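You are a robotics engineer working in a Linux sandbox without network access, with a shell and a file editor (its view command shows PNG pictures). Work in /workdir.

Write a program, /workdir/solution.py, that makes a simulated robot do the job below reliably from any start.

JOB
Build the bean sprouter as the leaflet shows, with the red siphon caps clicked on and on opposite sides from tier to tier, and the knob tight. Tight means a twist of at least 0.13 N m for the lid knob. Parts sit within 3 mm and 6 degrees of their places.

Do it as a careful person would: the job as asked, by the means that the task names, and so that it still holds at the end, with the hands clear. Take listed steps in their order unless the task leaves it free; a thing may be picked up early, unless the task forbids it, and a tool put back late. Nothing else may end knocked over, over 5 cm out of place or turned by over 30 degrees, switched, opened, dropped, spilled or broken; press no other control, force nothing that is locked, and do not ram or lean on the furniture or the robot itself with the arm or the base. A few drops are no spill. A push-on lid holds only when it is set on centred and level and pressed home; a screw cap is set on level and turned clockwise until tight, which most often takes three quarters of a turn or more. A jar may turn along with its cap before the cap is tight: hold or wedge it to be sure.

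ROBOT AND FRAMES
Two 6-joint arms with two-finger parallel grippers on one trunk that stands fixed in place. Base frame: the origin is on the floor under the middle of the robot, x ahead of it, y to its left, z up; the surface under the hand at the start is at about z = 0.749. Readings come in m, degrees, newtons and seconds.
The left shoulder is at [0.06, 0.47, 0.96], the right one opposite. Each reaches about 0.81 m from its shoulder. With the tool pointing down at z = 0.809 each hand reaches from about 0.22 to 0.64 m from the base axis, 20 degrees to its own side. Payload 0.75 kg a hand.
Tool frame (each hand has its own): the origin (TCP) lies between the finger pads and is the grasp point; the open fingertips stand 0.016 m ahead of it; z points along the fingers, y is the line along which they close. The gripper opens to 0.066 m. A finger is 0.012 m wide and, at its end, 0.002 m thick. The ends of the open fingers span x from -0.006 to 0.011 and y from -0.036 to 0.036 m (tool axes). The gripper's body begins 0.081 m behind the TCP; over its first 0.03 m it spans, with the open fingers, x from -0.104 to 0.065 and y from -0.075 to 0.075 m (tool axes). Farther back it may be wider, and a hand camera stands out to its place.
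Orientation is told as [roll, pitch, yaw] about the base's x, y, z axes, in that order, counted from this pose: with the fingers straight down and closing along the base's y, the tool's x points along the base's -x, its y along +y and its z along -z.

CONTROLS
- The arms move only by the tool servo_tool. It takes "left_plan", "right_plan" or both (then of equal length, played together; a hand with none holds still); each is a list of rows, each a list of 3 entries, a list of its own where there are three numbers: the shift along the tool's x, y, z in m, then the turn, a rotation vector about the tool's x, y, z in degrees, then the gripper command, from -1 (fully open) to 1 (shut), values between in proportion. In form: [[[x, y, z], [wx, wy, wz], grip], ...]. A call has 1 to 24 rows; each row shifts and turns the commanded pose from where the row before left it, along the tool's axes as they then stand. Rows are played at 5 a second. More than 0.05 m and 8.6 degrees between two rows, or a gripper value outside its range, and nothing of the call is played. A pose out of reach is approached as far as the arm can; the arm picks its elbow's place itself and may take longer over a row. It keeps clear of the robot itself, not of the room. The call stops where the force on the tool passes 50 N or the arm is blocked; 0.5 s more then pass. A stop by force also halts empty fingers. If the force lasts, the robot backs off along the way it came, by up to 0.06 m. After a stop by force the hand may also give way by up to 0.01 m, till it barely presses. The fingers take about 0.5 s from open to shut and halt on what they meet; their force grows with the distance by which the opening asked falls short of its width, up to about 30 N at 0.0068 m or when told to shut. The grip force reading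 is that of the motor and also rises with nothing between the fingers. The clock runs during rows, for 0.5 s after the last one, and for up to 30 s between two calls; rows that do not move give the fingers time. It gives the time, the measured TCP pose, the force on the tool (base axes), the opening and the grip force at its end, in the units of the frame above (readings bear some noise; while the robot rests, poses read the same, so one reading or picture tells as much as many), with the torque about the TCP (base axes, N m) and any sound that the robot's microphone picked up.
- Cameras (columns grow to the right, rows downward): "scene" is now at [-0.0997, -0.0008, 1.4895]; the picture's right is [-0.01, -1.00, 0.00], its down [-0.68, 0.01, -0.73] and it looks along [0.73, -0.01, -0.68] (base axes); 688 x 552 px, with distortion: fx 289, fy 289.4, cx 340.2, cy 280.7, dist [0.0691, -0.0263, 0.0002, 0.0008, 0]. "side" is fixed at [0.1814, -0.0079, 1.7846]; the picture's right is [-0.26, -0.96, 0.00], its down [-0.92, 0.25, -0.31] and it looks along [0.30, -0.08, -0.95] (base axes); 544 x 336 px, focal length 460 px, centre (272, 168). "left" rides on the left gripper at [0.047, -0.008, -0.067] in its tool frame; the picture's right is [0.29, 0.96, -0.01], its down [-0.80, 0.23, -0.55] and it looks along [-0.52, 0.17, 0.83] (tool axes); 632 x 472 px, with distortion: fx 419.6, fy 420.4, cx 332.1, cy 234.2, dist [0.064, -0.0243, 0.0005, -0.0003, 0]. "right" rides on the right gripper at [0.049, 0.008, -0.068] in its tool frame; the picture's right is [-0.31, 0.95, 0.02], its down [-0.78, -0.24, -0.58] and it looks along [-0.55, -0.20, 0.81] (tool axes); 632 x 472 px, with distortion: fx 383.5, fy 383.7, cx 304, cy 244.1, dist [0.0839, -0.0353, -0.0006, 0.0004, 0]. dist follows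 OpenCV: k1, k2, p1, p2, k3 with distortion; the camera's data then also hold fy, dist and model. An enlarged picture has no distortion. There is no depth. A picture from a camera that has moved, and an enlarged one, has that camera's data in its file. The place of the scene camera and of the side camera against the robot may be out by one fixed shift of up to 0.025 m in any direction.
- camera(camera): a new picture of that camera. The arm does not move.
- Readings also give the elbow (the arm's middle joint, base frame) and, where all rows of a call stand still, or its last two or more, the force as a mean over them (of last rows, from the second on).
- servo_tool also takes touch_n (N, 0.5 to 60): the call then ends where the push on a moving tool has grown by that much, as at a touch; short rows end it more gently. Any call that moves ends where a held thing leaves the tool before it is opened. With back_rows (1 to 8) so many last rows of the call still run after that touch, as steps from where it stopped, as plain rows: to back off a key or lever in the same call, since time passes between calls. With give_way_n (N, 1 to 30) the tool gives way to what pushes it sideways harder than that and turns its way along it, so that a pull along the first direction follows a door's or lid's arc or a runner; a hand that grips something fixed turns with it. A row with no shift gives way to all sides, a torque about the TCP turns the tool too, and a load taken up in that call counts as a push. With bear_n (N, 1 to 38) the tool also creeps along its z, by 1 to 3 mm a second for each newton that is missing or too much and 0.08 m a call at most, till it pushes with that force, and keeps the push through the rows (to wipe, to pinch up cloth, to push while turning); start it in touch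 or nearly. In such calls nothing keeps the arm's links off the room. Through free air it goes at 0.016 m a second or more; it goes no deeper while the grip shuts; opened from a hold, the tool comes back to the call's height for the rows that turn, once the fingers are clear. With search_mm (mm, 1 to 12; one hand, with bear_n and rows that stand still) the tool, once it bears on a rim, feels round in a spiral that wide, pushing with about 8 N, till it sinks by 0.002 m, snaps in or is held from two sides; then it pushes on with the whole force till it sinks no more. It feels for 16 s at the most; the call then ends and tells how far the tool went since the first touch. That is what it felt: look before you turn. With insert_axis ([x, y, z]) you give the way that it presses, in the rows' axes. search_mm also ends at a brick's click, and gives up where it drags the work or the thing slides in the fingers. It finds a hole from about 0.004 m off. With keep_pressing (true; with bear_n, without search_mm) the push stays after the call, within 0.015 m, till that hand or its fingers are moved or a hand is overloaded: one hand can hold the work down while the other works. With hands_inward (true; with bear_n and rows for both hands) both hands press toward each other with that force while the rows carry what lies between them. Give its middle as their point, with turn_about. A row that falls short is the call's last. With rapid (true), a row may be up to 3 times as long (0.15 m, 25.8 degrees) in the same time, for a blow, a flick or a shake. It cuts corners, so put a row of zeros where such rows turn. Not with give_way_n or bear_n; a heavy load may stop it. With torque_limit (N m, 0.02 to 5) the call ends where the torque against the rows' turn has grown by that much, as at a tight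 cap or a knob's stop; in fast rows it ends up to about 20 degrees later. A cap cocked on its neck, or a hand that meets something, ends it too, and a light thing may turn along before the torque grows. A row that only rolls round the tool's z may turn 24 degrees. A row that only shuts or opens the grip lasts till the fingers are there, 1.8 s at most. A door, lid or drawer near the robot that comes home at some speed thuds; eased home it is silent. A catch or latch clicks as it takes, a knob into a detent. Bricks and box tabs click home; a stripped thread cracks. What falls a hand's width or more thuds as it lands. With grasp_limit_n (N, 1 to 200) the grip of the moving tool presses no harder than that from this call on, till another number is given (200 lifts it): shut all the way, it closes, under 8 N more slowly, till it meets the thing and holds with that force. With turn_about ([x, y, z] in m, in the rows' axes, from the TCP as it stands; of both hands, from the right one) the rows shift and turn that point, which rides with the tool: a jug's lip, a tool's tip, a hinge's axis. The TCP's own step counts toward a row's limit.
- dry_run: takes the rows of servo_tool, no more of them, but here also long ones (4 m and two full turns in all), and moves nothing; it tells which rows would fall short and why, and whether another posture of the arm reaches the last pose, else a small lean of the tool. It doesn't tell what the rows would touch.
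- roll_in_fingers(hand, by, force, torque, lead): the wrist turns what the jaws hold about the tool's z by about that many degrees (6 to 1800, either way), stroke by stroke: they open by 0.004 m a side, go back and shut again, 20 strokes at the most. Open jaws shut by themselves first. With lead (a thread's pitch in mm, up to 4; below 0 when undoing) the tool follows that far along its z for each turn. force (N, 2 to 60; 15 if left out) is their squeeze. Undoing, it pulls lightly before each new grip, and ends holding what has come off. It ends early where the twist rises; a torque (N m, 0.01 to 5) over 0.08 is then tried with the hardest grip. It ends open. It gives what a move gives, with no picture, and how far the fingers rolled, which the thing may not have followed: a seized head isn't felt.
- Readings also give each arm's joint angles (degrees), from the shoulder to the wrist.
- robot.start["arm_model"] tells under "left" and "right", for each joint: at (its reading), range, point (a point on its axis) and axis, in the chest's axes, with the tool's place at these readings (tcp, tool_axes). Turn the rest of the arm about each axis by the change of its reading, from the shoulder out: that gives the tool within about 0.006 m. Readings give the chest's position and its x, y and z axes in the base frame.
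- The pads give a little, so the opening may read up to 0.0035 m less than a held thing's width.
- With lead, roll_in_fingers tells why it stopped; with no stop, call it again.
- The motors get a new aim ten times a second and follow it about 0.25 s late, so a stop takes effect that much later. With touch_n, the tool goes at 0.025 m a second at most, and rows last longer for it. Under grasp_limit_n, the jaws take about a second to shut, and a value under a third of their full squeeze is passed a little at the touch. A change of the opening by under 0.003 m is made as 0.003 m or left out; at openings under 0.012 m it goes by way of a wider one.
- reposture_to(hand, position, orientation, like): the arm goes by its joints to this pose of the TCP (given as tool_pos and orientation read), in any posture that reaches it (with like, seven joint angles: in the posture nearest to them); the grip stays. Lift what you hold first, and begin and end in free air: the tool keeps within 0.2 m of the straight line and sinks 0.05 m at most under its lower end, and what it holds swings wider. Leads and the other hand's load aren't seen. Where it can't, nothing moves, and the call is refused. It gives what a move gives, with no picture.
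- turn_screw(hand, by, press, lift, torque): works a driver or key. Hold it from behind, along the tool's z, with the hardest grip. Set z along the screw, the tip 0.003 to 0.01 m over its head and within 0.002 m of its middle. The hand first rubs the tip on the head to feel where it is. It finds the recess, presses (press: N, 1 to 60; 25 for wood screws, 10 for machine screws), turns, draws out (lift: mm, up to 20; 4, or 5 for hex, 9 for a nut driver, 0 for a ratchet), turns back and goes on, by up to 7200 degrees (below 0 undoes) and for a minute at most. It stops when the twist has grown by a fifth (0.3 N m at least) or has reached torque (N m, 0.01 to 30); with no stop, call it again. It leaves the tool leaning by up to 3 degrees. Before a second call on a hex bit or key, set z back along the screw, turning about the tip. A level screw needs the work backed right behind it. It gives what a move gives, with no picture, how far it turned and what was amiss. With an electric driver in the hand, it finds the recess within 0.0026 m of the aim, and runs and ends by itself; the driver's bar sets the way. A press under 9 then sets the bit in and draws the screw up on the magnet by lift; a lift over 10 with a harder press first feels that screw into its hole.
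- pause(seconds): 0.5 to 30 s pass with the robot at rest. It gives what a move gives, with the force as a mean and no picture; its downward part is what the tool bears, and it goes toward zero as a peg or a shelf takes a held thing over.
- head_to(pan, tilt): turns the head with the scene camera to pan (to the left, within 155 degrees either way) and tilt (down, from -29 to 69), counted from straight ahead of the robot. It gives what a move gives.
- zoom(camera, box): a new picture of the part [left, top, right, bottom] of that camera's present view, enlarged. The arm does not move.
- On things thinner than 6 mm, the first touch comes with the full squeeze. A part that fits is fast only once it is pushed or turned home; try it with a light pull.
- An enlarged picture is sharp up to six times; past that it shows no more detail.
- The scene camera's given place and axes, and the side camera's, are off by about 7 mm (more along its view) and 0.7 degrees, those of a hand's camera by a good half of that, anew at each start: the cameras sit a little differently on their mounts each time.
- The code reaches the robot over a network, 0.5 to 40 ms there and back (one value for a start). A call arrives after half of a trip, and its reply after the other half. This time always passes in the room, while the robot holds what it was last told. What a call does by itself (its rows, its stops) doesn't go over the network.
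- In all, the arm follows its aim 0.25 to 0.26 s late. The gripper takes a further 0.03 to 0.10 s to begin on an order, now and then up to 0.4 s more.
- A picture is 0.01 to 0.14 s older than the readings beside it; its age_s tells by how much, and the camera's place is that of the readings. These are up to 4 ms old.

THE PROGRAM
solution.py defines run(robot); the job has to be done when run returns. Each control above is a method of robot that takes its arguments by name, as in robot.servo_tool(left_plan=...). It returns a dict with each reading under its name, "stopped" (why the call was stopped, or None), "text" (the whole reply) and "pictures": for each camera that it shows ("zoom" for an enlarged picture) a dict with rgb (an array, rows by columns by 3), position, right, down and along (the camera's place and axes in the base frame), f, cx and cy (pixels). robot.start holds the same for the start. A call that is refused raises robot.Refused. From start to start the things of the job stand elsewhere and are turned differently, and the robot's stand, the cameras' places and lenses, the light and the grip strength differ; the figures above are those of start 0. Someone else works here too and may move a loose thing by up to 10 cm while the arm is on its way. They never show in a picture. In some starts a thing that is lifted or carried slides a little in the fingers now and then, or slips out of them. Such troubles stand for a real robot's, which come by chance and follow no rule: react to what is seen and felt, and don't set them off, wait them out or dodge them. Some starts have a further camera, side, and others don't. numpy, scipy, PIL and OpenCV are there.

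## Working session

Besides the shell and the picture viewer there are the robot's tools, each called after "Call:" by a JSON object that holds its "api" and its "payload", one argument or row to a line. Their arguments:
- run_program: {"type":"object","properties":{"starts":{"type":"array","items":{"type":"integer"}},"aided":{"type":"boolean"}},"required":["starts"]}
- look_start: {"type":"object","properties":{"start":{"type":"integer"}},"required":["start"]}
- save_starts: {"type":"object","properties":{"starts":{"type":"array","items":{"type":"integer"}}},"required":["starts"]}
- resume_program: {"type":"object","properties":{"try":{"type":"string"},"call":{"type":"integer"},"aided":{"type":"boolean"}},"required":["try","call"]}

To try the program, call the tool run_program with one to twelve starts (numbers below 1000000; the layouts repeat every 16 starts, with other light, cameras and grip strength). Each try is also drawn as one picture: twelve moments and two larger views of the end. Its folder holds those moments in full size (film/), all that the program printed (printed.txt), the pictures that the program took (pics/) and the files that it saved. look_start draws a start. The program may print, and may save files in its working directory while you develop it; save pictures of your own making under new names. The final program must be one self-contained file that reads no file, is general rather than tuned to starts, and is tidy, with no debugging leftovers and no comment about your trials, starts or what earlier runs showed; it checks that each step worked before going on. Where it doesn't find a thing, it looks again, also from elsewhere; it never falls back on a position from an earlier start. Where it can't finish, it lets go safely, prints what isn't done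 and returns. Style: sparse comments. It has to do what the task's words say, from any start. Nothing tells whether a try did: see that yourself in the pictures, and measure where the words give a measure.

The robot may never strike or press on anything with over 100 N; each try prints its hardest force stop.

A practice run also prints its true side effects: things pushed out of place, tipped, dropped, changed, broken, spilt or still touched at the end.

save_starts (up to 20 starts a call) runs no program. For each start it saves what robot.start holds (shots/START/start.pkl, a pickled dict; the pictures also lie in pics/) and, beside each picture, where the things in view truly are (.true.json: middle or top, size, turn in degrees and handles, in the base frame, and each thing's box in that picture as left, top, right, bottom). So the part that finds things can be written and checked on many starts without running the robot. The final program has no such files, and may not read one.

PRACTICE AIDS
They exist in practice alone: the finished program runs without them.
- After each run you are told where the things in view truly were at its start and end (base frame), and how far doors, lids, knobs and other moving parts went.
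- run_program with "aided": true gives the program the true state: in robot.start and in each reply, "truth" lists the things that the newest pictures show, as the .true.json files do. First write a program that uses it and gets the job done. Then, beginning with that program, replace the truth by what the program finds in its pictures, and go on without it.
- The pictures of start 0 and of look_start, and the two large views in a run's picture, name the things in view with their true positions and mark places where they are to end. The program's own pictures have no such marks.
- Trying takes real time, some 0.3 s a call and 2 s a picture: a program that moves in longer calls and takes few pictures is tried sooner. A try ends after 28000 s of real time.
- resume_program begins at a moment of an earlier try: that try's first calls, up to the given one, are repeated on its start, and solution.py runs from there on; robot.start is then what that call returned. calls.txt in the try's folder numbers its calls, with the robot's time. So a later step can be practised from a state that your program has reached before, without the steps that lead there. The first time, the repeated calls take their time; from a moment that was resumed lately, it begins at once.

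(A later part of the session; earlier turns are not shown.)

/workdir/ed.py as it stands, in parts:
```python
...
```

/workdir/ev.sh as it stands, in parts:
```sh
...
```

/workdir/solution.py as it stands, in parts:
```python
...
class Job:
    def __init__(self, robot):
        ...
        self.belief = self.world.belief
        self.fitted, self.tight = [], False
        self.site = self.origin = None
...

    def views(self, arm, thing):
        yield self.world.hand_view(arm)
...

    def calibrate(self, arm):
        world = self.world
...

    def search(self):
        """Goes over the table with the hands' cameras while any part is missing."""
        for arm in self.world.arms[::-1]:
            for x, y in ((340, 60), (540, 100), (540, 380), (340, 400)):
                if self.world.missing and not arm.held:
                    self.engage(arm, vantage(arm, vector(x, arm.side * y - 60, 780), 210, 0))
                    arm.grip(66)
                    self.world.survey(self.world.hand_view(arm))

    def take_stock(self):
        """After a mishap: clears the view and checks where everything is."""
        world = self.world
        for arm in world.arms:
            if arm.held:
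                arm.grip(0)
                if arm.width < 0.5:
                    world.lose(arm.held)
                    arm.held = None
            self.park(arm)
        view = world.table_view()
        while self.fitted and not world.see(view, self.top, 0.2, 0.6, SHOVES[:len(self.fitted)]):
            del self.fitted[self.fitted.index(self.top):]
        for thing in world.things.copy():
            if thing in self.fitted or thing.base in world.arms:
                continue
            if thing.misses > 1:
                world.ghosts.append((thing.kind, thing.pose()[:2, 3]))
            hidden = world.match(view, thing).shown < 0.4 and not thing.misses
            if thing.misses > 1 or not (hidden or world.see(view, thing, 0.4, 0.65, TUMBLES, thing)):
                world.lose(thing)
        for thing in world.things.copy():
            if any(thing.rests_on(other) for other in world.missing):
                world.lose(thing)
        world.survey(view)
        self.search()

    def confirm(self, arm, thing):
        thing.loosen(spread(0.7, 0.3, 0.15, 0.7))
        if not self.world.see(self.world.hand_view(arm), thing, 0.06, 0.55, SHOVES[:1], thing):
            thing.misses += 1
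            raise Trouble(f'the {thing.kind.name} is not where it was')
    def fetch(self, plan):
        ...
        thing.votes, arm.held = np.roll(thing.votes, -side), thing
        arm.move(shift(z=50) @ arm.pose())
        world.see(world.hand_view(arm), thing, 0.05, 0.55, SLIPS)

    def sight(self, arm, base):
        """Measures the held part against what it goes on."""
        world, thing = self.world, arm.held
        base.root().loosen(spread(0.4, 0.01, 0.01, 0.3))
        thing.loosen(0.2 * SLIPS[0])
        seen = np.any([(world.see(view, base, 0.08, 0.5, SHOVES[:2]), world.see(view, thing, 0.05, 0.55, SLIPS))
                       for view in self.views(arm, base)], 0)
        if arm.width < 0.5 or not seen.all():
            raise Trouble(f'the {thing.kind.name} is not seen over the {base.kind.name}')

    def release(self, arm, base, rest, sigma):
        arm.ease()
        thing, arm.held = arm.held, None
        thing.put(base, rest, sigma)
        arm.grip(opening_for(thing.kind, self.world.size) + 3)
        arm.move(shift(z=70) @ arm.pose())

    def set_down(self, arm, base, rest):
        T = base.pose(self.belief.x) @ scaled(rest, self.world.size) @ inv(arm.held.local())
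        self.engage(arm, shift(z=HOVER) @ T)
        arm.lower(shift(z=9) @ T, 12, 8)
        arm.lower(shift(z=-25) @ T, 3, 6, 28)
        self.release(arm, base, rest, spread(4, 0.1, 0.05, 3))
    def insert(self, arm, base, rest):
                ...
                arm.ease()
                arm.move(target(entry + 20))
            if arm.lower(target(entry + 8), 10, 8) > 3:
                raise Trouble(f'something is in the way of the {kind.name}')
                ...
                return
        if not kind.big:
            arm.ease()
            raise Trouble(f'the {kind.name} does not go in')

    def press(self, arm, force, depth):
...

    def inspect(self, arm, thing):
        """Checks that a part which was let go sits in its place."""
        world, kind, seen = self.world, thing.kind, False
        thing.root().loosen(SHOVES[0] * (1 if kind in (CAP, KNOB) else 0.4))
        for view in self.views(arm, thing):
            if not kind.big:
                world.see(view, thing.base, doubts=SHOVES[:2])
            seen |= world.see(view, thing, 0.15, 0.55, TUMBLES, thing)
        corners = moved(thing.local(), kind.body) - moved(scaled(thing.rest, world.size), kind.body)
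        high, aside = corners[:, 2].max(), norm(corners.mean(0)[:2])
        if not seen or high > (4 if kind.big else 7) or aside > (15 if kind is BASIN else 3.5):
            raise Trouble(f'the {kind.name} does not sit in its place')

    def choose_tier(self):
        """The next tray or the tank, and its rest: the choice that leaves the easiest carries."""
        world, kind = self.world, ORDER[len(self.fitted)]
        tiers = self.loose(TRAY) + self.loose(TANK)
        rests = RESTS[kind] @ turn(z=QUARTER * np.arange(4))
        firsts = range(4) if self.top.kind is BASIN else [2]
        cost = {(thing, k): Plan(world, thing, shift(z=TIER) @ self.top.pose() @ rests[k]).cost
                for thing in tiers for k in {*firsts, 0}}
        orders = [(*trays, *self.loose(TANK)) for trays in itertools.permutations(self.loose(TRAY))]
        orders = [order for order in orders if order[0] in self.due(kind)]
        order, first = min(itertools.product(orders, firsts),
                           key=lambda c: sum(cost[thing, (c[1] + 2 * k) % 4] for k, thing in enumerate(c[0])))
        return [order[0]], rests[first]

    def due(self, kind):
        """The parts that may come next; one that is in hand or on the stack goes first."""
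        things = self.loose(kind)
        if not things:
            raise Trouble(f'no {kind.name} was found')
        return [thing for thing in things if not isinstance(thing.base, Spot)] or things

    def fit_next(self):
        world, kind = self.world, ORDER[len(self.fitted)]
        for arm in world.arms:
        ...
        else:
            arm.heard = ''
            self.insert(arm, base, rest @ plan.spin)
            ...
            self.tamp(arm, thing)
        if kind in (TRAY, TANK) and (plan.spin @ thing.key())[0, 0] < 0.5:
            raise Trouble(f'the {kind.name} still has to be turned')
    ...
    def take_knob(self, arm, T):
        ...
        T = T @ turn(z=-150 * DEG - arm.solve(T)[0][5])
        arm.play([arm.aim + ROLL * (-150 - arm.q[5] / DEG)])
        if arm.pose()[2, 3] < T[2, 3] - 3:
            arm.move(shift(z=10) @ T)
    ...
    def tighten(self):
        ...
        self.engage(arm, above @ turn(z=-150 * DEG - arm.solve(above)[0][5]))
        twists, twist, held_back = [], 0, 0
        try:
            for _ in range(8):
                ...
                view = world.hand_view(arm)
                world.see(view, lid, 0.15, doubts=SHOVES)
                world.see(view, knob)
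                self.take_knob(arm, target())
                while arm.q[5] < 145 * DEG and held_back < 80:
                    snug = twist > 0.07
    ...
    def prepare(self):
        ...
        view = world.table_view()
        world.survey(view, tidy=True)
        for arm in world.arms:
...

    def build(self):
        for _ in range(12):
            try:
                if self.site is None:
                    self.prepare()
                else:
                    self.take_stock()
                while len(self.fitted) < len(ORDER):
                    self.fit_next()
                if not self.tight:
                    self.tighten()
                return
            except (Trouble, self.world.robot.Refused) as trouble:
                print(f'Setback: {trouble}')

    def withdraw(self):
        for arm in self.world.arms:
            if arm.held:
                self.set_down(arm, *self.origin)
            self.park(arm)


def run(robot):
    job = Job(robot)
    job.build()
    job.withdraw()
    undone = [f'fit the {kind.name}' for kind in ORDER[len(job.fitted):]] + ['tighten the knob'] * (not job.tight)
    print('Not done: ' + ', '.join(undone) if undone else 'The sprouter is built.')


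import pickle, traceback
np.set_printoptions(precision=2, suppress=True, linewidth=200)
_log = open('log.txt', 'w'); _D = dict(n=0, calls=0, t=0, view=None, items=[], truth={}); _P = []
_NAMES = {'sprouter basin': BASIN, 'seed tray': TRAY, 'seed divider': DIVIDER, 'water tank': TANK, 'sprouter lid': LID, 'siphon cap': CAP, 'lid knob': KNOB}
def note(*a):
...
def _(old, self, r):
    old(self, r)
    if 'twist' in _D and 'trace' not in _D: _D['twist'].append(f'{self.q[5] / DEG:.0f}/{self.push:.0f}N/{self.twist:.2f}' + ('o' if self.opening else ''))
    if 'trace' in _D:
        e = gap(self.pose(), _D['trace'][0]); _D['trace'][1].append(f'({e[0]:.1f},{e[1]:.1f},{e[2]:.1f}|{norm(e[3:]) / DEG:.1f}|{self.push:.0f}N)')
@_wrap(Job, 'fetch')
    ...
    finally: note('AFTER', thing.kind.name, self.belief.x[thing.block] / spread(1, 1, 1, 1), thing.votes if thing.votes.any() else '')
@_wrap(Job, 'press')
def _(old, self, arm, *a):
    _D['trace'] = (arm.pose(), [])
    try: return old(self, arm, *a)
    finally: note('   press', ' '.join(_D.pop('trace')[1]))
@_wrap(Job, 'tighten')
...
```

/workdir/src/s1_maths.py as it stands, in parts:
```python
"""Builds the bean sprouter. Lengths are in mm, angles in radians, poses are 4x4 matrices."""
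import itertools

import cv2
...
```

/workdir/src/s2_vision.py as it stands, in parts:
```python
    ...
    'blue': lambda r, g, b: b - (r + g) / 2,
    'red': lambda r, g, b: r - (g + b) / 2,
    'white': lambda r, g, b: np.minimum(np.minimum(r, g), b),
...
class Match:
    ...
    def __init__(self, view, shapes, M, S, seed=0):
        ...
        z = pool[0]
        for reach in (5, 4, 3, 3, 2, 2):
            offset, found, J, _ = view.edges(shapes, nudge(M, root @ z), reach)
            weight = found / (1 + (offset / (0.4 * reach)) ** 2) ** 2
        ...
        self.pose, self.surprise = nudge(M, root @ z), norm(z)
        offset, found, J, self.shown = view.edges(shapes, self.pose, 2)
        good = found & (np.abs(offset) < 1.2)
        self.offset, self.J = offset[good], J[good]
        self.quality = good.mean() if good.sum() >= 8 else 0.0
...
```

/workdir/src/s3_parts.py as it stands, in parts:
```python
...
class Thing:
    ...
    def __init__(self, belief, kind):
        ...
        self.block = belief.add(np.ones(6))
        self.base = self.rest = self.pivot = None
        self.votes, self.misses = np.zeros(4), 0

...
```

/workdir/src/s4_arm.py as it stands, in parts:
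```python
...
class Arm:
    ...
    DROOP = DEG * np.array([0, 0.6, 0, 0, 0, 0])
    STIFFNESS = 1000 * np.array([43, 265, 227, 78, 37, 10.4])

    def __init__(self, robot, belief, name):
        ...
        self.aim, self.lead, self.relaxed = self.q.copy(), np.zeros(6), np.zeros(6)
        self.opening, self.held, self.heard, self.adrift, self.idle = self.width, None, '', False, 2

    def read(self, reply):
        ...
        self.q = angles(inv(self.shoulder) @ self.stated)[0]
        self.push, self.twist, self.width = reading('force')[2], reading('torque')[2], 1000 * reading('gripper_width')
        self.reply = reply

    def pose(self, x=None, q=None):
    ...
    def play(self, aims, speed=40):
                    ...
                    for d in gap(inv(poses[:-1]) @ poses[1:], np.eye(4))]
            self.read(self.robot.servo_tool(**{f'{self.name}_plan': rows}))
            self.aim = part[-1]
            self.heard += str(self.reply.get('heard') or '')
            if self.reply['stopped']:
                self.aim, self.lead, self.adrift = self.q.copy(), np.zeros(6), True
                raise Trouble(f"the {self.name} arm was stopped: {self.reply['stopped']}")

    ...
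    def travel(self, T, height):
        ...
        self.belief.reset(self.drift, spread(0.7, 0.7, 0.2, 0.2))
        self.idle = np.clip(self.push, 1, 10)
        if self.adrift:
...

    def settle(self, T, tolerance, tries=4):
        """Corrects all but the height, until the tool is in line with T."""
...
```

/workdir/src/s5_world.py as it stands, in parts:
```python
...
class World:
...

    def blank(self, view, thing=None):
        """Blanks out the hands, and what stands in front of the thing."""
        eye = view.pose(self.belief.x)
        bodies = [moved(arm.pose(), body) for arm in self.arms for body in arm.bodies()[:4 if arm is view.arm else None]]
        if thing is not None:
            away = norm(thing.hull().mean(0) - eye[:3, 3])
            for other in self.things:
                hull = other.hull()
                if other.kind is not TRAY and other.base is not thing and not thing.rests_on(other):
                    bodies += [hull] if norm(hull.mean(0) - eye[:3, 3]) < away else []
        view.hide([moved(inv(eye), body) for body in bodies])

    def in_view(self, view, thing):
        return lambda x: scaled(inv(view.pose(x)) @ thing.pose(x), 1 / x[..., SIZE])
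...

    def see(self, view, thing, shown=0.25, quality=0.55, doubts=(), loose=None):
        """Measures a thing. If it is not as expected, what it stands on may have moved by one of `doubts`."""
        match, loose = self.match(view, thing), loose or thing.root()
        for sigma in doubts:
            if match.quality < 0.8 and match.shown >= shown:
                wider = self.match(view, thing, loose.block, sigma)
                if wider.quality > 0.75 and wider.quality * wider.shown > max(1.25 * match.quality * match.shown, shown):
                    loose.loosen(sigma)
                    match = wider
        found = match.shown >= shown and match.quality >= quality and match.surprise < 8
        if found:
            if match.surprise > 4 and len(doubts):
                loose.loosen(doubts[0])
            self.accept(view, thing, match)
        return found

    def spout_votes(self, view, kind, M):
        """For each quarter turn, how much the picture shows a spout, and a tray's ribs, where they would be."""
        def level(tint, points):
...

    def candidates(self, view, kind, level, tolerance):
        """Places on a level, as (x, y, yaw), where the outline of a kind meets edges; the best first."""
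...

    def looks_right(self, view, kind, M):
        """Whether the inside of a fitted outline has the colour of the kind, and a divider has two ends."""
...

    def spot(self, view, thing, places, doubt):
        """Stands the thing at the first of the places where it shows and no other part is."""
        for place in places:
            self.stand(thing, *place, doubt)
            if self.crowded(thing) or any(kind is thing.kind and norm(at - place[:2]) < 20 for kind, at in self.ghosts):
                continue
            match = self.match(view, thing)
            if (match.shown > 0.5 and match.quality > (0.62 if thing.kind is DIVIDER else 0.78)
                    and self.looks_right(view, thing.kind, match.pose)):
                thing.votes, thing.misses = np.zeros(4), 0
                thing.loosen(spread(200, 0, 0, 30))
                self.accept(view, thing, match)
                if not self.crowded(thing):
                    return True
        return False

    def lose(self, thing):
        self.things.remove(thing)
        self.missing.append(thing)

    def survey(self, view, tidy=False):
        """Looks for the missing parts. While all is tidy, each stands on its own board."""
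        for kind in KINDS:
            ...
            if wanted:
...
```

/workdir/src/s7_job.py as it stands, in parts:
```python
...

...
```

```bash
cd /workdir && grep TWIST runs/019_start38/log.txt | cut -c1-2500; grep -h "   press" runs/019_start*/log.txt | sed -E 's/\|[0-9.]+\|/|/g' | cut -c1-330 | head -24; cat runs/019_start38/printed.txt | cut -c1-400
```

```text
[860 840s] TWIST -54/-6N/-0.05o -150/5N/0.00o -150/4N/0.01o -150/4N/0.02o -150/0N/-0.03 -134/5N/0.06 -118/-0N/0.02 -102/4N/0.01 -86/10N/0.01 -70/2N/0.02 -54/8N/0.04 -38/5N/0.03 -22/10N/0.06 -6/2N/0.04 10/0N/0.05 26/3N/0.04 42/9N/0.05 58/9N/0.02 74/11N/0.06 90/0N/0.00 106/2N/0.04 122/5N/0.02 138/4N/0.01 154/12N/0.01 154/1N/0.01 154/-1N/-0.04o 154/1N/-0.03o 154/0N/-0.04o 154/-5N/-0.01o
[903 895s] TWIST -87/-5N/-0.02o -150/4N/-0.01o -151/-3N/0.00o -150/3N/-0.01o -150/2N/0.02 -134/5N/0.03 -119/7N/0.04 -102/4N/0.02 -87/5N/0.01 -70/3N/0.01 -54/6N/0.03 -38/5N/0.00 -22/4N/0.02 -6/8N/0.05 10/5N/0.03 26/6N/0.02 41/9N/0.07 57/1N/0.05 74/11N/0.00 90/6N/0.04 106/1N/0.03 122/6N/0.02 138/12N/0.03 154/9N/0.03 154/8N/0.05 154/2N/0.02o 154/-0N/0.02o 154/1N/0.01o 154/-5N/-0.03o
[945 950s] TWIST -87/-5N/-0.02o -150/4N/-0.06o -150/-1N/-0.02o -150/-1N/0.02o -150/0N/-0.04 -134/1N/0.01 -118/1N/0.04 -102/7N/0.04 -86/3N/0.04 -70/1N/0.01 -54/6N/0.01 -38/1N/0.03 -22/12N/0.03 -6/3N/0.03 10/9N/0.00 26/4N/0.04 42/9N/0.01 58/8N/0.01 74/4N/0.05 90/5N/0.02 106/-0N/0.03 122/4N/0.00 138/12N/0.01 154/9N/0.04 154/0N/0.00 154/0N/0.02o 154/-1N/0.01o 154/-3N/0.01o 154/-5N/0.01o
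[980 991s] TWIST -87/-4N/-0.03o -150/3N/0.01o -150/4N/-0.03o -150/-2N/0.05o -150/-0N/0.02 -134/0N/0.04 -118/6N/0.01 -102/5N/0.05 -86/2N/0.01 -70/3N/0.04 -55/6N/0.17 -54/8N/0.13 -53/11N/0.16 -52/12N/0.13 -52/20N/0.13 -51/15N/0.13 -50/15N/0.16 -50/12N/0.15 -49/20N/0.11 -34/9N/0.45 -34/13N/0.42 -34/-0N/-0.03 -34/0N/-0.02o -34/-6N/0.02o
[180 196s]    press (0.0,0.0,0.0|14N) (0.0,-0.0,-0.1|18N) (0.0,-0.0,0.0|17N) (-0.1,-0.0,0.0|19N) (-0.1,-0.0,0.0|22N) (-0.5,-0.4,-0.8|24N)
[320 328s]    press (0.1,-0.0,-0.2|17N) (0.0,-0.0,-0.1|19N) (0.1,-0.0,-0.2|23N) (0.0,-0.0,-0.2|25N) (-0.1,-0.6,-1.0|26N)
[176 195s]    press 
[180 201s]    press (-0.2,-0.1,-1.4|15N)
[304 314s]    press 
[432 434s]    press (-0.1,-0.1,-1.2|13N)
[506 510s]    press (0.1,-0.1,-0.2|11N) (-0.2,-0.3,-1.1|11N)
[214 227s]    press (0.1,-0.1,-0.1|15N) (0.1,-0.1,-0.3|20N) (-0.0,-0.2,-0.2|19N) (0.1,-0.5,-0.9|23N) (-0.3,-0.7,-1.5|23N) (-0.5,-1.2,-3.8|24N) (-0.6,-1.7,-5.4|24N)
[233 242s]    press (0.1,-0.1,-0.1|20N) (0.2,-0.1,0.0|20N) (0.0,-0.9,-1.1|18N)
[360 358s]    press (-0.0,0.0,0.0|17N) (-0.0,-0.1,0.0|19N) (-0.0,0.0,-0.1|22N) (-0.1,-0.2,-1.0|21N) (-0.3,-0.6,-1.5|22N) (-0.8,-1.5,-3.8|23N) (-0.7,-1.6,-4.5|32N) (-0.7,-1.6,-4.5|36N)
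[490 486s]    press (-0.1,-0.4,-0.1|16N) (-0.1,-0.8,-0.4|16N) (-0.2,-0.9,-0.4|20N) (-0.4,-1.2,-0.9|25N) (-0.4,-1.7,-1.6|25N) (-0.7,-1.8,-2.4|24N) (-1.2,-2.9,-5.1|28N)
[517 508s]    press (-0.1,0.0,-0.0|11N) (0.8,-0.9,-0.9|17N) (1.0,-1.7,-0.8|18N) (0.9,-1.8,-0.8|22N) (0.9,-1.9,-0.8|24N) (0.8,-1.9,-0.8|30N) (0.9,-1.9,-0.8|32N) (0.5,-2.1,-0.8|36N) (0.5,-2.2,-0.7|37N) (0.4,-2.3,-0.7|42N) (0.4,-2.3,-0.7|41N) (0.4,-2.4,-0.3|6N)
[561 545s]    press (0.0,0.1,-0.1|12N) (0.0,0.1,-0.2|16N) (-0.1,-0.1,-0.2|18N) (-0.2,-0.3,-0.5|23N) (-0.3,-0.5,-0.5|21N) (-0.3,-0.8,-1.1|22N) (-0.6,-1.6,-3.5|25N) (-0.6,-1.7,-3.6|27N) (-0.6,-1.9,-3.7|38N)
[585 567s]    press (0.3,0.2,-0.2|11N) (0.7,-0.7,-0.7|16N) (0.5,-1.2,-0.7|18N) (0.0,-2.0,-0.9|19N) (-0.1,-2.0,-0.8|23N) (-0.1,-2.1,-0.8|27N) (-0.3,-2.2,-0.8|32N) (-0.5,-2.2,-0.8|34N) (-0.8,-2.1,-0.9|37N) (-0.8,-2.2,-0.9|42N) (-0.1,-2.8,-0.2|6N)
[628 604s]    press (0.0,-0.4,-0.2|15N) (-0.0,-0.4,-0.2|16N) (0.0,-0.5,-0.3|19N) (0.0,-0.5,-0.3|22N) (-0.1,-1.0,-1.9|24N) (-0.8,-2.1,-4.0|22N) (-1.1,-2.6,-4.7|26N) (-1.2,-2.8,-4.8|27N) (-1.2,-2.8,-4.8|30N) (-1.3,-3.1,-4.8|38N)
[653 624s]    press (0.0,0.1,0.1|13N) (0.5,-1.0,-0.3|18N) (0.6,-1.4,-0.4|18N) (0.6,-1.4,-0.3|21N) (0.1,-1.4,-0.3|21N) (-0.4,-1.8,-0.4|27N) (-0.4,-1.9,-0.4|31N) (-0.4,-2.0,-0.3|30N) (-0.4,-2.0,-0.3|35N) (-0.1,-1.4,-1.3|43N)
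[733 704s]    press (0.2,-0.3,-0.0|18N) (0.3,-0.3,-0.0|19N) (0.4,-0.2,-0.1|24N) (0.4,-0.1,-0.1|23N) (0.5,0.2,-0.7|29N) (0.4,0.2,-1.6|29N) (0.6,0.4,-2.8|30N)
Setback: the seed tray is not where it was
Setback: the right arm was stopped: stopped in row 23 (right hand): the force on the tool passed its limit at 56 N (the readings are from after the stop); the commanded pose is now the measured one
Setback: the right arm was stopped: stopped in row 16 (right hand): the force on the tool passed its limit at 61 N (the readings are from after the stop); the commanded pose is now the measured one
Setback: the right arm was stopped: stopped in row 1 (right hand): the force on the tool passed its limit at 50 N (the readings are from after the stop); the commanded pose is now the measured one
Setback: the right arm was stopped: stopped in row 1 (right hand): the force on the tool passed its limit at 50 N (the readings are from after the stop); the commanded pose is now the measured one
Setback: row 2 steps farther than a row can; nothing moved
Setback: row 2 steps farther than a row can; nothing moved
Setback: row 2 steps farther than a row can; nothing moved
The sprouter is built.
```

```bash
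cd /workdir && ./ev.sh 019_start38 180 760 | grep -v "SURVEY" | cut -c1-120; ls runs/019_start38 | grep -v jpg; W=260 ./lg.sh 019_start38 478 520 "lower|settle|press"
```

```text
207 PLACED cap [0.7 0.5 1.5 0.2 0.0 -0.0] slip [0.0 -0.1 0.2 -0.5 -0.7 -0.0]
219 AFTER cap [0.1 -0.0 1.2 -0.1 0.7 -0.0]
233 EXTRA {'heard': 'snap'}
235 FETCH tray [301.6 425.3 819.2] left cost 0.1 [-53.9 3. -4.0] lean 0.0 
266 PLACED tray [0.5 0.0 -0.0 -0.0 0. -0.0] slip [0.2 0.1 1.0 -0.1 0.5 -0.1]
271 AFTER tray [-0.0 -0.1 -0.2 -0.0 0.0 -0.1 ]
271 FETCH divider [563.4 -192.8 803.4] right cost 0.9 [0. 13.0 -0.0] lean 0.0 
315 PLACED divider [-0.4 0.7 2.1 -0.1 -0.1 0.0] slip [-1.9 0.1 -1.8 -0.3 0.6 0.1]
320 AFTER divider [-0.8 -0.0 -0.7 0.1 0.1 0.0]
320 FETCH cap [347.8 -195.6 796.8] right cost 0.7 [-0.7 -2.9 0.9] lean 0.0 
352 PLACED cap [1.4 0.9 0.8 0.3 -0.1 -0.1] slip [0.0 -0.0 0.9 0.4 -1.5 0.0]
360 EXTRA {'heard': 'snap'}
361 EXTRA {'heard': 'pop'}
365 AFTER cap [-0.3 0.1 1.0 -0.0 -0.5 0.0]
365 FETCH tray [413.9 -292.6 819.1] right cost 0.2 [-53.9 -3. -4.0] lean 0.0 
396 PLACED tray [0.0 1.1 -0.1 0.3 -0.0 0.1] slip [0.0 -0.2 0.8 0.5 -0.0 0.2]
401 AFTER tray [-0.2 0.0 -0.3 -0.0 0.0 0.1]
401 FETCH divider [679.1 -577.4 802.7] right cost 2.7 [-0. 16.4 0.3] lean 16.0 
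402 EXTRA {'stopped': 'stopped in row 23 (right hand): the force on the tool passed its limit at 56 N (the readings are 
402 PRINT the right arm was stopped: stopped in row 23 (right hand): the force on the tool passed its limit at 56 N (the
406 FETCH divider [681.3 -577.5 805.8] right cost 2.7 [-0. 16.4 0.3] lean 16.0 
407 EXTRA {'stopped': 'stopped in row 16 (right hand): the force on the tool passed its limit at 61 N (the readings are 
407 PRINT the right arm was stopped: stopped in row 16 (right hand): the force on the tool passed its limit at 61 N (the
411 FETCH divider [553.8 -126.6 799.0] right cost 1.3 [0. 14.7 0.2] lean 8.0 
449 PLACED divider [1.0 0.3 0.4 0.0 -0.3 -0.2] slip [0.4 0.0 -0.1 0.1 -0.2 0.1]
454 AFTER divider [-0.2 1.9 -1.6 -0.9 0.7 0.6]
454 FETCH cap [407.8 -137.8 796.2] right cost 2.3 [-0. -6.1 -0.3] lean 16.0 
483 PLACED cap [0.8 1.7 1.8 0.4 -0.1 -0.2] slip [0.4 -0. 0.6 0.0 0.2 -0.0]
495 AFTER cap [-0.0 0.1 1.4 -0.0 0.2 -0. ]
517 EXTRA {'stopped': 'stopped in row 1 (right hand): the force on the tool passed its limit at 50 N (the readings are f
517 PRINT the right arm was stopped: stopped in row 1 (right hand): the force on the tool passed its limit at 50 N (the 
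521 FETCH cap [338.7 2.2 898.4] right cost 1.5 [-1.2 -4.4 0.4] lean 8.0 
552 PLACED cap [0.6 0.7 0.8 0.3 -0.3 -0.0] slip [-0.5 -0.0 0.1 0.6 -0.8 0. ]
566 AFTER cap [-0.2 -0.1 1.3 -0.5 0.4 0.0]
585 EXTRA {'stopped': 'stopped in row 1 (right hand): the force on the tool passed its limit at 50 N (the readings are f
585 PRINT the right arm was stopped: stopped in row 1 (right hand): the force on the tool passed its limit at 50 N (the 
589 FETCH cap [338.9 2.5 897.8] right cost 1.5 [-1.2 -4.4 0.4] lean 8.0 
618 PLACED cap [0.3 1.1 1.5 0.3 0.0 0.4] slip [0.1 -0.0 -0.5 0.2 -0.3 -0.0]
633 AFTER cap [-0.0 -0.3 1.4 -0.3 0.2 0.0]
653 EXTRA {'heard': 'snap'}
655 FETCH tank [471.4 454.9 817.3 ] left cost 0.3 [-53.9 3. -4.0] lean 0.0 
685 PLACED tank [0.4 -0.5 0.0 -0.3 -0.1 0.0] slip [-0.4 0.0 -0.4 -0.1 0.1 -0.1]
690 AFTER tank [-0.1 0. 0.0 0.2 0.0 -0.0]
690 FETCH cap [368.6 -138.0 795.1] right cost 6.9 [6.6 -3.8 -1.3] lean 24.0 
726 PLACED cap [0. 0.9 0.1 0.3 -0.2 -0.1] slip [-0.8 -0.0 0.7 -0.1 -0.1 -0.0]
733 EXTRA {'heard': 'snap'}
738 AFTER cap [0.1 0.8 -1.5 1.2 0.7 0.1]
738 FETCH lid [482.5 291.6 785.1] left cost 2.1 [-0.2 0.3 18.3] lean 16.0 
calls.txt
film
film.png
log.txt
matches.pkl
pics
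printed.txt
solution.py
483 PLACED cap [0.8 1.72 1.82 0.4 -0.18 -0.27] slip [0.48 -0. 0.69 0.07 0.26 -0.03]
494 v494 right tray q0.98 s0.69 z1.2 [-1.44 2.4 -0.01 0.01 -0.01 0.59] T [-5.4 -5.5 -0.2] yaw 0.0 tilt 0/0.1
494 v494 right cap q0.94 s1.00 z0.9 [-0.5 -0.17 -0.89 -0.16 0.26 -0. ] T [-3.3 -4.1 0.9] yaw 12.5 tilt 0/0.0
495 v495 scene tray q0.99 s0.83 z0.6 [0.22 -0.1 -0.04 -0.01 -0.02 0.01] T [-3. -3.9 -0.1] yaw -0.5 tilt 0/0.0
495 v495 scene cap q0.98 s1.00 z1.0 [0.31 0.02 0.97 -0.14 -0.19 0.02] T [-3.1 -4. 1. ] yaw 12.4 tilt 0/0.3
495 AFTER cap [-0.03 0.1 1.42 -0.04 0.2 -0. ] 
517 EXTRA {'stopped': 'stopped in row 1 (right hand): the force on the tool passed its limit at 50 N (the readings are from after the stop); the commanded pose is now the measured one'}
517 PRINT Setback: the right arm was stopped: stopped in row 1 (right hand): the force on the tool passed its limit at 50 N (the readings are from after the stop); the commanded pose is now the measured one
```

```bash
cd /workdir && cp -r src src_019 && cat > /tmp/e.py <<'EOF'
exec(open('ed.py').read())
sub('s2', "'red': lambda r, g, b: r - (g + b) / 2,", "'red': lambda r, g, b: r - g + 0.4 * (b - g),",
"""        for reach in (5, 4, 3, 3, 2, 2):
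""", """        grain = max(1, 0.3 * np.median(norm(J[:, :3], axis=1)))
        for reach in np.int32(grain * np.array([5, 4, 3, 3, 2, 2]) + 0.5):
""",
"""        offset, found, J, self.shown = view.edges(shapes, self.pose, 2)
        good = found & (np.abs(offset) < 1.2)
""", """        offset, found, J, self.shown = view.edges(shapes, self.pose, reach)
        good = found & (np.abs(offset) < 1.2 * grain)
""")
sub('s3', "        self.base = self.rest = self.pivot = None\n", "        self.base = self.rest = self.pivot = self.lost_at = None\n")
sub('s4',
"self.opening, self.held, self.heard, self.adrift, self.idle = self.width, None, '', False, 2",
"self.opening, self.held, self.clicked, self.adrift, self.idle = self.width, None, False, False, 2",
"""        self.push, self.twist, self.width = reading('force')[2], reading('torque')[2], 1000 * reading('gripper_width')
        self.reply = reply
""", """        self.force, self.twist, self.width = reading('force'), reading('torque')[2], 1000 * reading('gripper_width')
""",
"""            self.read(self.robot.servo_tool(**{f'{self.name}_plan': rows}))
            self.aim = part[-1]
            self.heard += str(self.reply.get('heard') or '')
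            if self.reply['stopped']:
""", """            reply = self.robot.servo_tool(**{f'{self.name}_plan': rows})
            self.read(reply)
            self.aim = part[-1]
            for sound in re.findall('snap|click|pop', str(reply.get('heard'))):
                self.clicked = sound != 'pop'
            if reply['stopped']:
""",
"{self.reply['stopped']}", "{reply['stopped']}",
"np.clip(self.push, 1, 10)", "np.clip(self.force[2], 1, 10)",
"    STIFFNESS = 1000", "    ROLL = DEG * np.eye(6)[5]\n    STIFFNESS = 1000")
sub('s1', "import itertools\n", "import contextlib\nimport itertools\nimport re\n")
between('s4', "    def settle(self", None, '''    def rise(self, height):
        goal = shift(z=height) @ self.pose()
        for _ in range(3):
            if goal[2, 3] - self.pose()[2, 3] > 8:
                self.move(goal)

    def settle(self, T, tolerance):
        """Corrects all but the height, until the tool is in line with T."""
        for _ in range(4):
            error = gap(self.pose(), T)
            if max(norm(error[:2]), norm(error[3:] * [30, 30, 60])) < tolerance or self.force[2] - self.idle > 14:
                break
            self.follow([self.q + 0.8 * (self.solve(shift(z=error[2]) @ T)[0] - self.q)], 40)

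    def give(self, force):
        """The change of aim that adds this force to what the tool exerts."""
        places = links(self.q + 1e-5 * np.eye(7, 6, -1))[2][:, :3, 3]
        return (places[1:] - places[0]) @ force * 1e5 / self.STIFFNESS

    def lower(self, T, step, force, steer_to=0.0):
        """Sinks to T, or until it pushes with that force. Returns the height that is left."""
        stalls, before = 0, np.inf
        for _ in range(70):
            height = self.pose()[2, 3] - T[2, 3]
            stalls = stalls + 1 if before - height < 0.25 * min(step, height) else 0
            if stalls == 0:
                self.relaxed = self.aim - self.q
            if height < 0.5 or self.force[2] - self.idle > force or 3 * stalls > force + 12:
                break
            here, below = self.solve(shift(z=[height, height - np.clip(height, 1, step)]) @ T)[0]
            if stalls > 1:
                self.play([self.aim + self.give(-3 * UP)])
            else:
                self.follow([self.q + below - here + 0.7 * (here - self.q) * (height > steer_to)], 40)
            before = height
        return height

    def bear(self, force, roll=0.0):
        """One step toward pushing straight down with that force, while the tool rolls by so many degrees."""
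        self.play([self.aim + self.give(np.clip(0.6 * (self.force - force * UP), -4, 4)) + roll * self.ROLL])

    def press(self, force, depth):
        """Pushes harder step by step, until something clicks."""
        floor = self.pose()[2, 3] - depth
        for _ in range(force // 3):
            if not self.clicked and self.pose()[2, 3] > floor:
                self.bear(force)

    def ease(self):
        self.play([self.q + self.relaxed])

    def grip(self, opening):
        self.opening = opening
        self.play([self.aim])
''')

between('s5', "    def blank(self", "    def in_view", '''    def blank(self, view, thing=None):
        """Blanks out the hands, and what stands on or in front of the thing."""
        def away(part):
            return norm(part.hull().mean(0) - eye[:3, 3])
        eye = view.pose(self.belief.x)
        bodies = [moved(arm.pose(), body) for arm in self.arms for body in arm.bodies()[:4 if arm is view.arm else None]]
        if thing is not None:
            bodies += [other.hull() for other in self.things
                       if not thing.rests_on(other) and (other.rests_on(thing) or away(other) < away(thing))]
        view.hide([moved(inv(eye), body) for body in bodies])

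''')
between('s5', "    def see(self", "    def spout_votes", '''    def see(self, view, thing, shown=0.25, quality=0.55, doubts=(), loose=None):
        """Measures a thing. If it is not as expected, `loose` (the thing itself) may have moved by one of `doubts`."""
        match, loose = self.match(view, thing), loose or thing
        enough = shown if thing.base is view.arm else max(shown, 0.2)
        for sigma in doubts:
            if match.quality < 0.7 and match.shown >= enough:
                wider = self.match(view, thing, loose.block, sigma)
                if wider.quality > 0.78 and wider.quality * wider.shown > max(1.25 * match.quality * match.shown, enough):
                    loose.loosen(sigma)
                    match = wider
        found = match.shown >= shown and match.quality >= quality and match.surprise < 8
        if found:
            if match.surprise > 4 and match.quality > 0.75 and len(doubts):
                loose.loosen(doubts[0])
            self.accept(view, thing, match)
        return found

''')
between('s5', "    def candidates(self", "    def looks_right", '''    def haunt(self, thing):
        """The middle and the radius of the area where a missing thing may be."""
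        caps = [cap.pose()[:2, 3] for cap in self.all(CAP)]
        if thing.lost_at is not None:
            return thing.lost_at, 140 + 70 * thing.misses
        return (np.mean(caps, 0), 300) if caps and not thing.kind.big else (np.array([460, -60]), 620)

    def candidates(self, view, kind, level, haunts):
        """Places on a level, as (x, y, yaw), where the outline of a kind meets edges; the best first."""
        eye = inv(view.pose(self.belief.x))
        tolerance = 6 if kind is TRAY else 5 if kind.big else 3.5
        step = tolerance * (1 if kind.big else 0.8)
        offsets = cuboid(np.arange(-40, 40, step), np.arange(-40, 40, step), [0])
        shifts = frame(offsets @ eye[:3, :3].T / self.size, np.eye(3))
        found = []
        for cell in cuboid(range(220, 720, 80), range(-640, 641, 80), [level + kind.height * self.size]):
            at = view.index(view.pixel(moved(eye, cell + offsets)))
            if (all(norm(cell[:2] - middle) > radius + 50 for middle, radius in haunts)
                    or not (view.clear[at] & ((view.tints[kind.shapes[0].tint][at] > 12) | (kind is TRAY))).any()):
                continue
            for yaw in np.arange(0, kind.period, tolerance / 45):
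                M = scaled(eye @ shift(*cell) @ turn(z=yaw), 1 / self.size)
                score = view.likeness(kind.shapes, M, shifts @ M, 0.7 * tolerance * view.f[0] / max(M[2, 3], 50))
                found += [(score[i], *(cell + offsets[i])[:2], yaw) for i in np.argsort(-score)[:3 if kind.big else 30]]
        chosen = []
        for score, *place in sorted(found, reverse=True):
            if score < 0.4 or len(chosen) > 3 * kind.count + 4:
                break
            if all(norm(np.subtract(place, other)[:2]) > (20 if kind.half.max() > 50 else 10) for other in chosen):
                chosen.append(place)
        return chosen

''')
between('s5', "    def spot(self", None, '''    def spot(self, view, thing, places, doubt):
        """Stands the thing at the first of the places where it shows and no other part is."""
        middle, radius = self.haunt(thing)
        for place in places:
            self.stand(thing, *place, doubt)
            if (norm(place[:2] - middle) > radius or self.crowded(thing)
                    or any(kind is thing.kind and norm(at - place[:2]) < 20 for kind, at in self.ghosts)):
                continue
            match = self.match(view, thing)
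            if (match.shown > 0.5 and match.quality > (0.62 if thing.kind is DIVIDER else 0.78)
                    and self.looks_right(view, thing.kind, match.pose)):
                thing.votes = np.zeros(4)
                thing.loosen(spread(200, 0, 0, 30))
                self.accept(view, thing, match)
                if not self.crowded(thing):
                    return True
        return False

    def lose(self, thing):
        thing.lost_at, thing.misses = thing.pose()[:2, 3], 0
        self.things.remove(thing)
        self.missing.append(thing)

    def survey(self, view):
        """Looks for the missing parts. One that was never moved stands on its own board."""
        for kind in KINDS:
            wanted = [thing for thing in self.missing if thing.kind is kind]
            self.blank(view)
            places = self.candidates(view, kind, self.belief.x[kind.level], [self.haunt(thing) for thing in wanted])
            for thing in wanted:
                tidy = thing.lost_at is None
                doubt = spread(4, 1 if kind.big else 0.3, 0.15, 3) if tidy else spread(9, 12, 3 if kind.big else 0.5, 3)
                if self.spot(view, thing, places, doubt):
                    thing.misses = 0
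                    self.missing.remove(thing)
                    self.things.append(thing)
''')
EOF
python3 /tmp/e.py && python3 t1.py 17 18 19 20
```

```text
Traceback (most recent call last):
  File "/workdir/t1.py", line 4, in <module>
    r=Replay(st); w=World(r); t0=time.process_time(); v=w.table_view(); w.survey(v,True); miss=[t.kind.name for t in w.missing]; dt=time.process_time()-t0
                                                                        ~~~~~~~~^^^^^^^^
TypeError: World.survey() takes 2 positional arguments but 3 were given
```

```bash
cd /workdir && sed -i 's/w.survey(v,True)/w.survey(v)/' t1.py && cat > /tmp/e.py <<'EOF'
exec(open('ed.py').read())
sub('s7', "ROLL = DEG * np.eye(6)[5]\n", "", "self.fitted, self.tight = [], False", "self.fitted, self.fast = [], []",
 "world.survey(view, tidy=True)", "world.survey(view)",
 "0.06, 0.55, SHOVES[:1], thing)", "0.06, 0.55, SHOVES[:1])",
 """        arm.move(shift(z=50) @ arm.pose())
        world.see(world.hand_view(arm), thing, 0.05, 0.55, SLIPS)
""", """        arm.rise(50)
        world.see(world.hand_view(arm), thing, 0.05, 0.5, SLIPS)
""")
between('s7', "    def views(self", "    def calibrate", '''    def views(self, arm, top):
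        """Two views of the stack. The basin tells where it stands, for the rims of the trays are too much alike."""
        world, basin = self.world, top.root()
        view = world.scene_view([(basin.pose()[:3, 3] + top.pose()[:3, 3]) / 2], 1450)
        world.see(view, basin, 0.2, 0.6, SHOVES)
        yield view
        yield world.hand_view(arm)

''')
between('s7', "    def search(self", "    def confirm", '''    def search(self):
        """Looks for the missing parts with the hands' cameras, from several places."""
        world = self.world
        for thing in world.missing.copy():
            middle, radius = world.haunt(thing)
            for way in np.array([(0, 0), (0, 0.5), (0, -0.5), (-0.5, 0), (0.5, 0)]):
                if thing in world.missing:
                    point = vector(*np.clip(middle + radius * way, (300, -400), (540, 400)), 780)
                    arm = min((arm for arm in world.arms if not arm.held), key=lambda arm: norm(arm.shoulder[:3, 3] - point))
                    arm.opening = 66
                    self.engage(arm, vantage(arm, point, 230, 0))
                    world.survey(world.hand_view(arm))
        for thing in world.missing:
            thing.misses += 1

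    def take_stock(self):
        """After a mishap: clears the view and checks where everything is."""
        world = self.world
        for arm in world.arms:
            arm.grip(0 if arm.held else arm.width + 10)
            if arm.held and arm.width < 0.5:
                world.lose(arm.held)
                arm.held = None
            self.park(arm)
            if arm.held:
                arm.held.loosen(SLIPS[0])
                world.see(world.hand_view(arm), arm.held, 0.05, 0.5, SLIPS)
        view = world.table_view()
        if self.fitted and not world.see(view, self.fitted[0], 0.2, 0.6, SHOVES) and len(self.fitted) == 1:
            self.fitted.clear()
        for thing in world.things.copy():
            if thing in self.fitted or thing.base in world.arms:
                continue
            hidden = world.match(view, thing).shown < 0.4 or thing.base in self.fitted and not thing.kind.big
            if thing.misses > 1:
                world.ghosts.append((thing.kind, thing.pose()[:2, 3]))
                world.lose(thing)
            elif (thing.misses or not hidden) and not world.see(view, thing, 0.4, 0.65, TUMBLES):
                world.lose(thing)
        world.survey(view)
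        self.search()

''')
between('s7', "    def sight(self", "    def set_down", '''    def sight(self, arm, base):
        """Measures the held part against what it goes on."""
        world, thing = self.world, arm.held
        base.root().loosen(spread(0.4, 0.01, 0.01, 0.3))
        thing.loosen(0.2 * SLIPS[0])
        base_seen = thing_seen = False
        for view in self.views(arm, base):
            thing_seen |= world.see(view, thing, 0.05, 0.5, SLIPS if view.arm or thing.kind.big else ())
            base_seen |= world.see(view, base, 0.08, 0.5, SHOVES[:1], base.root())
        if arm.width < 0.5 or not (base_seen and thing_seen or thing.misses):
            thing.misses += 1
            raise Trouble(f'the {thing.kind.name} is not seen over the {base.kind.name}')

    def release(self, arm, base, rest, sigma):
        arm.ease()
        thing, arm.held = arm.held, None
        thing.put(base, rest, sigma)
        thing.misses = 0
        arm.grip(opening_for(thing.kind, self.world.size) + 3)
        arm.rise(70)

''')
sub('s7', "                arm.move(target(entry + 20))\n", "                arm.rise(entry + 20 - left)\n",
"""        if not kind.big:
            arm.ease()
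            raise Trouble(f'the {kind.name} does not go in')
""", """        if not kind.big or left > 9:
            arm.ease()
            raise Trouble(f'the {kind.name} does not go in')
""")
between('s7', "    def press(self", "    def choose_tier", '''    def inspect(self, arm, thing):
        """Checks that a part which was let go sits in its place."""
        world, kind, seen = self.world, thing.kind, False
        thing.root().loosen(SHOVES[0] * (1 if kind in (CAP, KNOB) else 0.4))
        for view in self.views(arm, thing):
            if not kind.big:
                world.see(view, thing.base, 0.15)
            if kind.big or view.arm:
                seen |= world.see(view, thing, 0.15, 0.55, TUMBLES)
        corners = moved(thing.local(), kind.body) - moved(scaled(thing.rest, world.size), kind.body)
        high, aside = corners[:, 2].max(), norm(corners.mean(0)[:2])
        if not seen or high > (4 if kind.big else 7) or aside > (15 if kind is BASIN else 3.5):
            raise Trouble(f'the {kind.name} does not sit in its place')

    def tamp(self, arm, cap):
        """Until the cap has clicked, presses on it with the tips of the shut fingers."""
        above = arm.pose()
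        tip = shift(3.8 - 4.9 * np.clip(above[2, 0] / 0.07, -1, 1), 0, 15)
        for _ in range(4):
            if arm.clicked:
                break
            self.inspect(arm, cap)
            T = frame(cap.pose()[:3, 3], above[:3, :3]) @ inv(tip)
            arm.grip(0)
            with contextlib.suppress(Trouble):
                arm.lower(shift(z=7) @ T, 10, 8)
                arm.settle(T, 1)
                arm.lower(shift(z=-6) @ T, 2.5, 7, 9)
                arm.press(45, 6)
                arm.ease()
            self.travel(arm, above)
            arm.grip(40)
        if arm.clicked:
            self.fast.append(cap)

''')
between('s7', "            arm.heard = ''", "        if kind in (TRAY, TANK) and (plan.spin", '''            arm.clicked = False
            self.insert(arm, base, rest @ plan.spin)
            if kind is CAP:
                arm.press(34, 3)
            self.release(arm, base, rest @ plan.spin, spread(0.6, 1 if kind.big else 3, 0.7, 0.7))
        (self.tamp if kind is CAP else self.inspect)(arm, thing)
''')
sub('s7', "        arm.play([arm.aim + ROLL * (-150 - arm.q[5] / DEG)])\n", "        arm.play(arm.aim + np.linspace(0, arm.ROLL * (-150 - arm.q[5] / DEG), 9))\n",
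"        twists, twist, held_back = [], 0, 0\n", "        free, twists = [], [0]\n",
"world.see(view, lid, 0.15, doubts=SHOVES)", "world.see(view, lid, 0.15, 0.55, SHOVES, lid.root())",
"            arm.move(shift(z=70) @ arm.pose())\n", "            arm.rise(70)\n")
between('s7', "                while arm.q[5] < 145", "                arm.ease()\n            raise", '''                while arm.q[5] < 145 * DEG and len(twists) - len(free) < 120:
                    if max(twists[-6:]) < 0.07:
                        arm.bear(6, 16)
                        free.append(arm.twist)
                    else:
                        arm.bear(16, 0 if twists[-1] > TIGHT else 0.7 if twists[-1] > 0.07 else 2)
                    twists.append(arm.twist - np.percentile([0.04] * 3 + free, 40))
                    if min(twists[-2:]) > TIGHT:
                        self.fast.append(knob)
                        return
''')
between('s7', "    def build(self", None, '''    def build(self):
        for _ in range(16):
            try:
                if self.site is None:
                    self.prepare()
                else:
                    self.take_stock()
                while len(self.fitted) < len(ORDER):
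                    self.fit_next()
                if self.fitted[-1] not in self.fast:
                    self.tighten()
                return
            except (Trouble, self.world.robot.Refused) as trouble:
                print(f'Setback: {trouble}')

    def withdraw(self):
        for arm in 2 * self.world.arms:
            with contextlib.suppress(Trouble, self.world.robot.Refused):
                if arm.held:
                    self.set_down(arm, *self.origin)
                self.park(arm)

    def undone(self):
        return ([f'fasten the {thing.kind.name} (part {k})' for k, thing in enumerate(self.fitted, 1)
                 if thing.kind in (CAP, KNOB) and thing not in self.fast]
                + [f'fit the {kind.name}' for kind in ORDER[len(self.fitted):]])


def run(robot):
    job = Job(robot)
    job.build()
    job.withdraw()
    print('Not done: ' + ', '.join(job.undone()) if job.undone() else 'The sprouter is built.')
''')
sub('d_log', "{self.push:.0f}N/", "{self.force[2]:.0f}N/", "|{self.push:.0f}N)", "|{self.force[2]:.0f}N{norm(self.force[:2]):.0f})",
"""@_wrap(Job, 'press')
def _(old, self, arm, *a):
    _D['trace'] = (arm.pose(), [])
    try: return old(self, arm, *a)
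""", """@_wrap(Arm, 'press')
def _(old, self, *a):
    _D['trace'] = (self.pose(), [])
    try: return old(self, *a)
""")
EOF
python3 /tmp/e.py && ./mk.sh log && python3 t1.py 17 18 19 20; python3 -m pyflakes solution.py 2>&1 | head
```

```text
1472 solution.py
17 3s [] s 0.967 0.936 pos 0.5 yaw 0.7 [1.   1.   1.   1.   1.   0.99 1.   1.   1.   1.   0.96 0.91 0.97 0.96] [1.78 2.51 1.29 1.14]
18 3s [] s 0.999 1.009 pos 0.8 yaw 0.6 [1.   1.   1.   1.   0.89 1.   1.   1.   1.   1.   1.   0.99 0.92 0.91] [1.88 1.43 0.39 0.88]
19 3s [] s 0.953 0.954 pos 0.8 yaw 0.6 [0.99 1.   1.   1.   0.98 1.   1.   1.   1.   1.   1.   0.94 0.95 0.99] [1.22 1.02 1.82 0.93]
20 3s [] s 1.046 1.054 pos 3.0 yaw 0.7 [1.   1.   1.   1.   0.99 0.89 1.   1.   1.   1.   1.   0.99 0.98 0.9 ] [1.04 1.83 0.16 1.  ]
python3.13: No module named pyflakes
```

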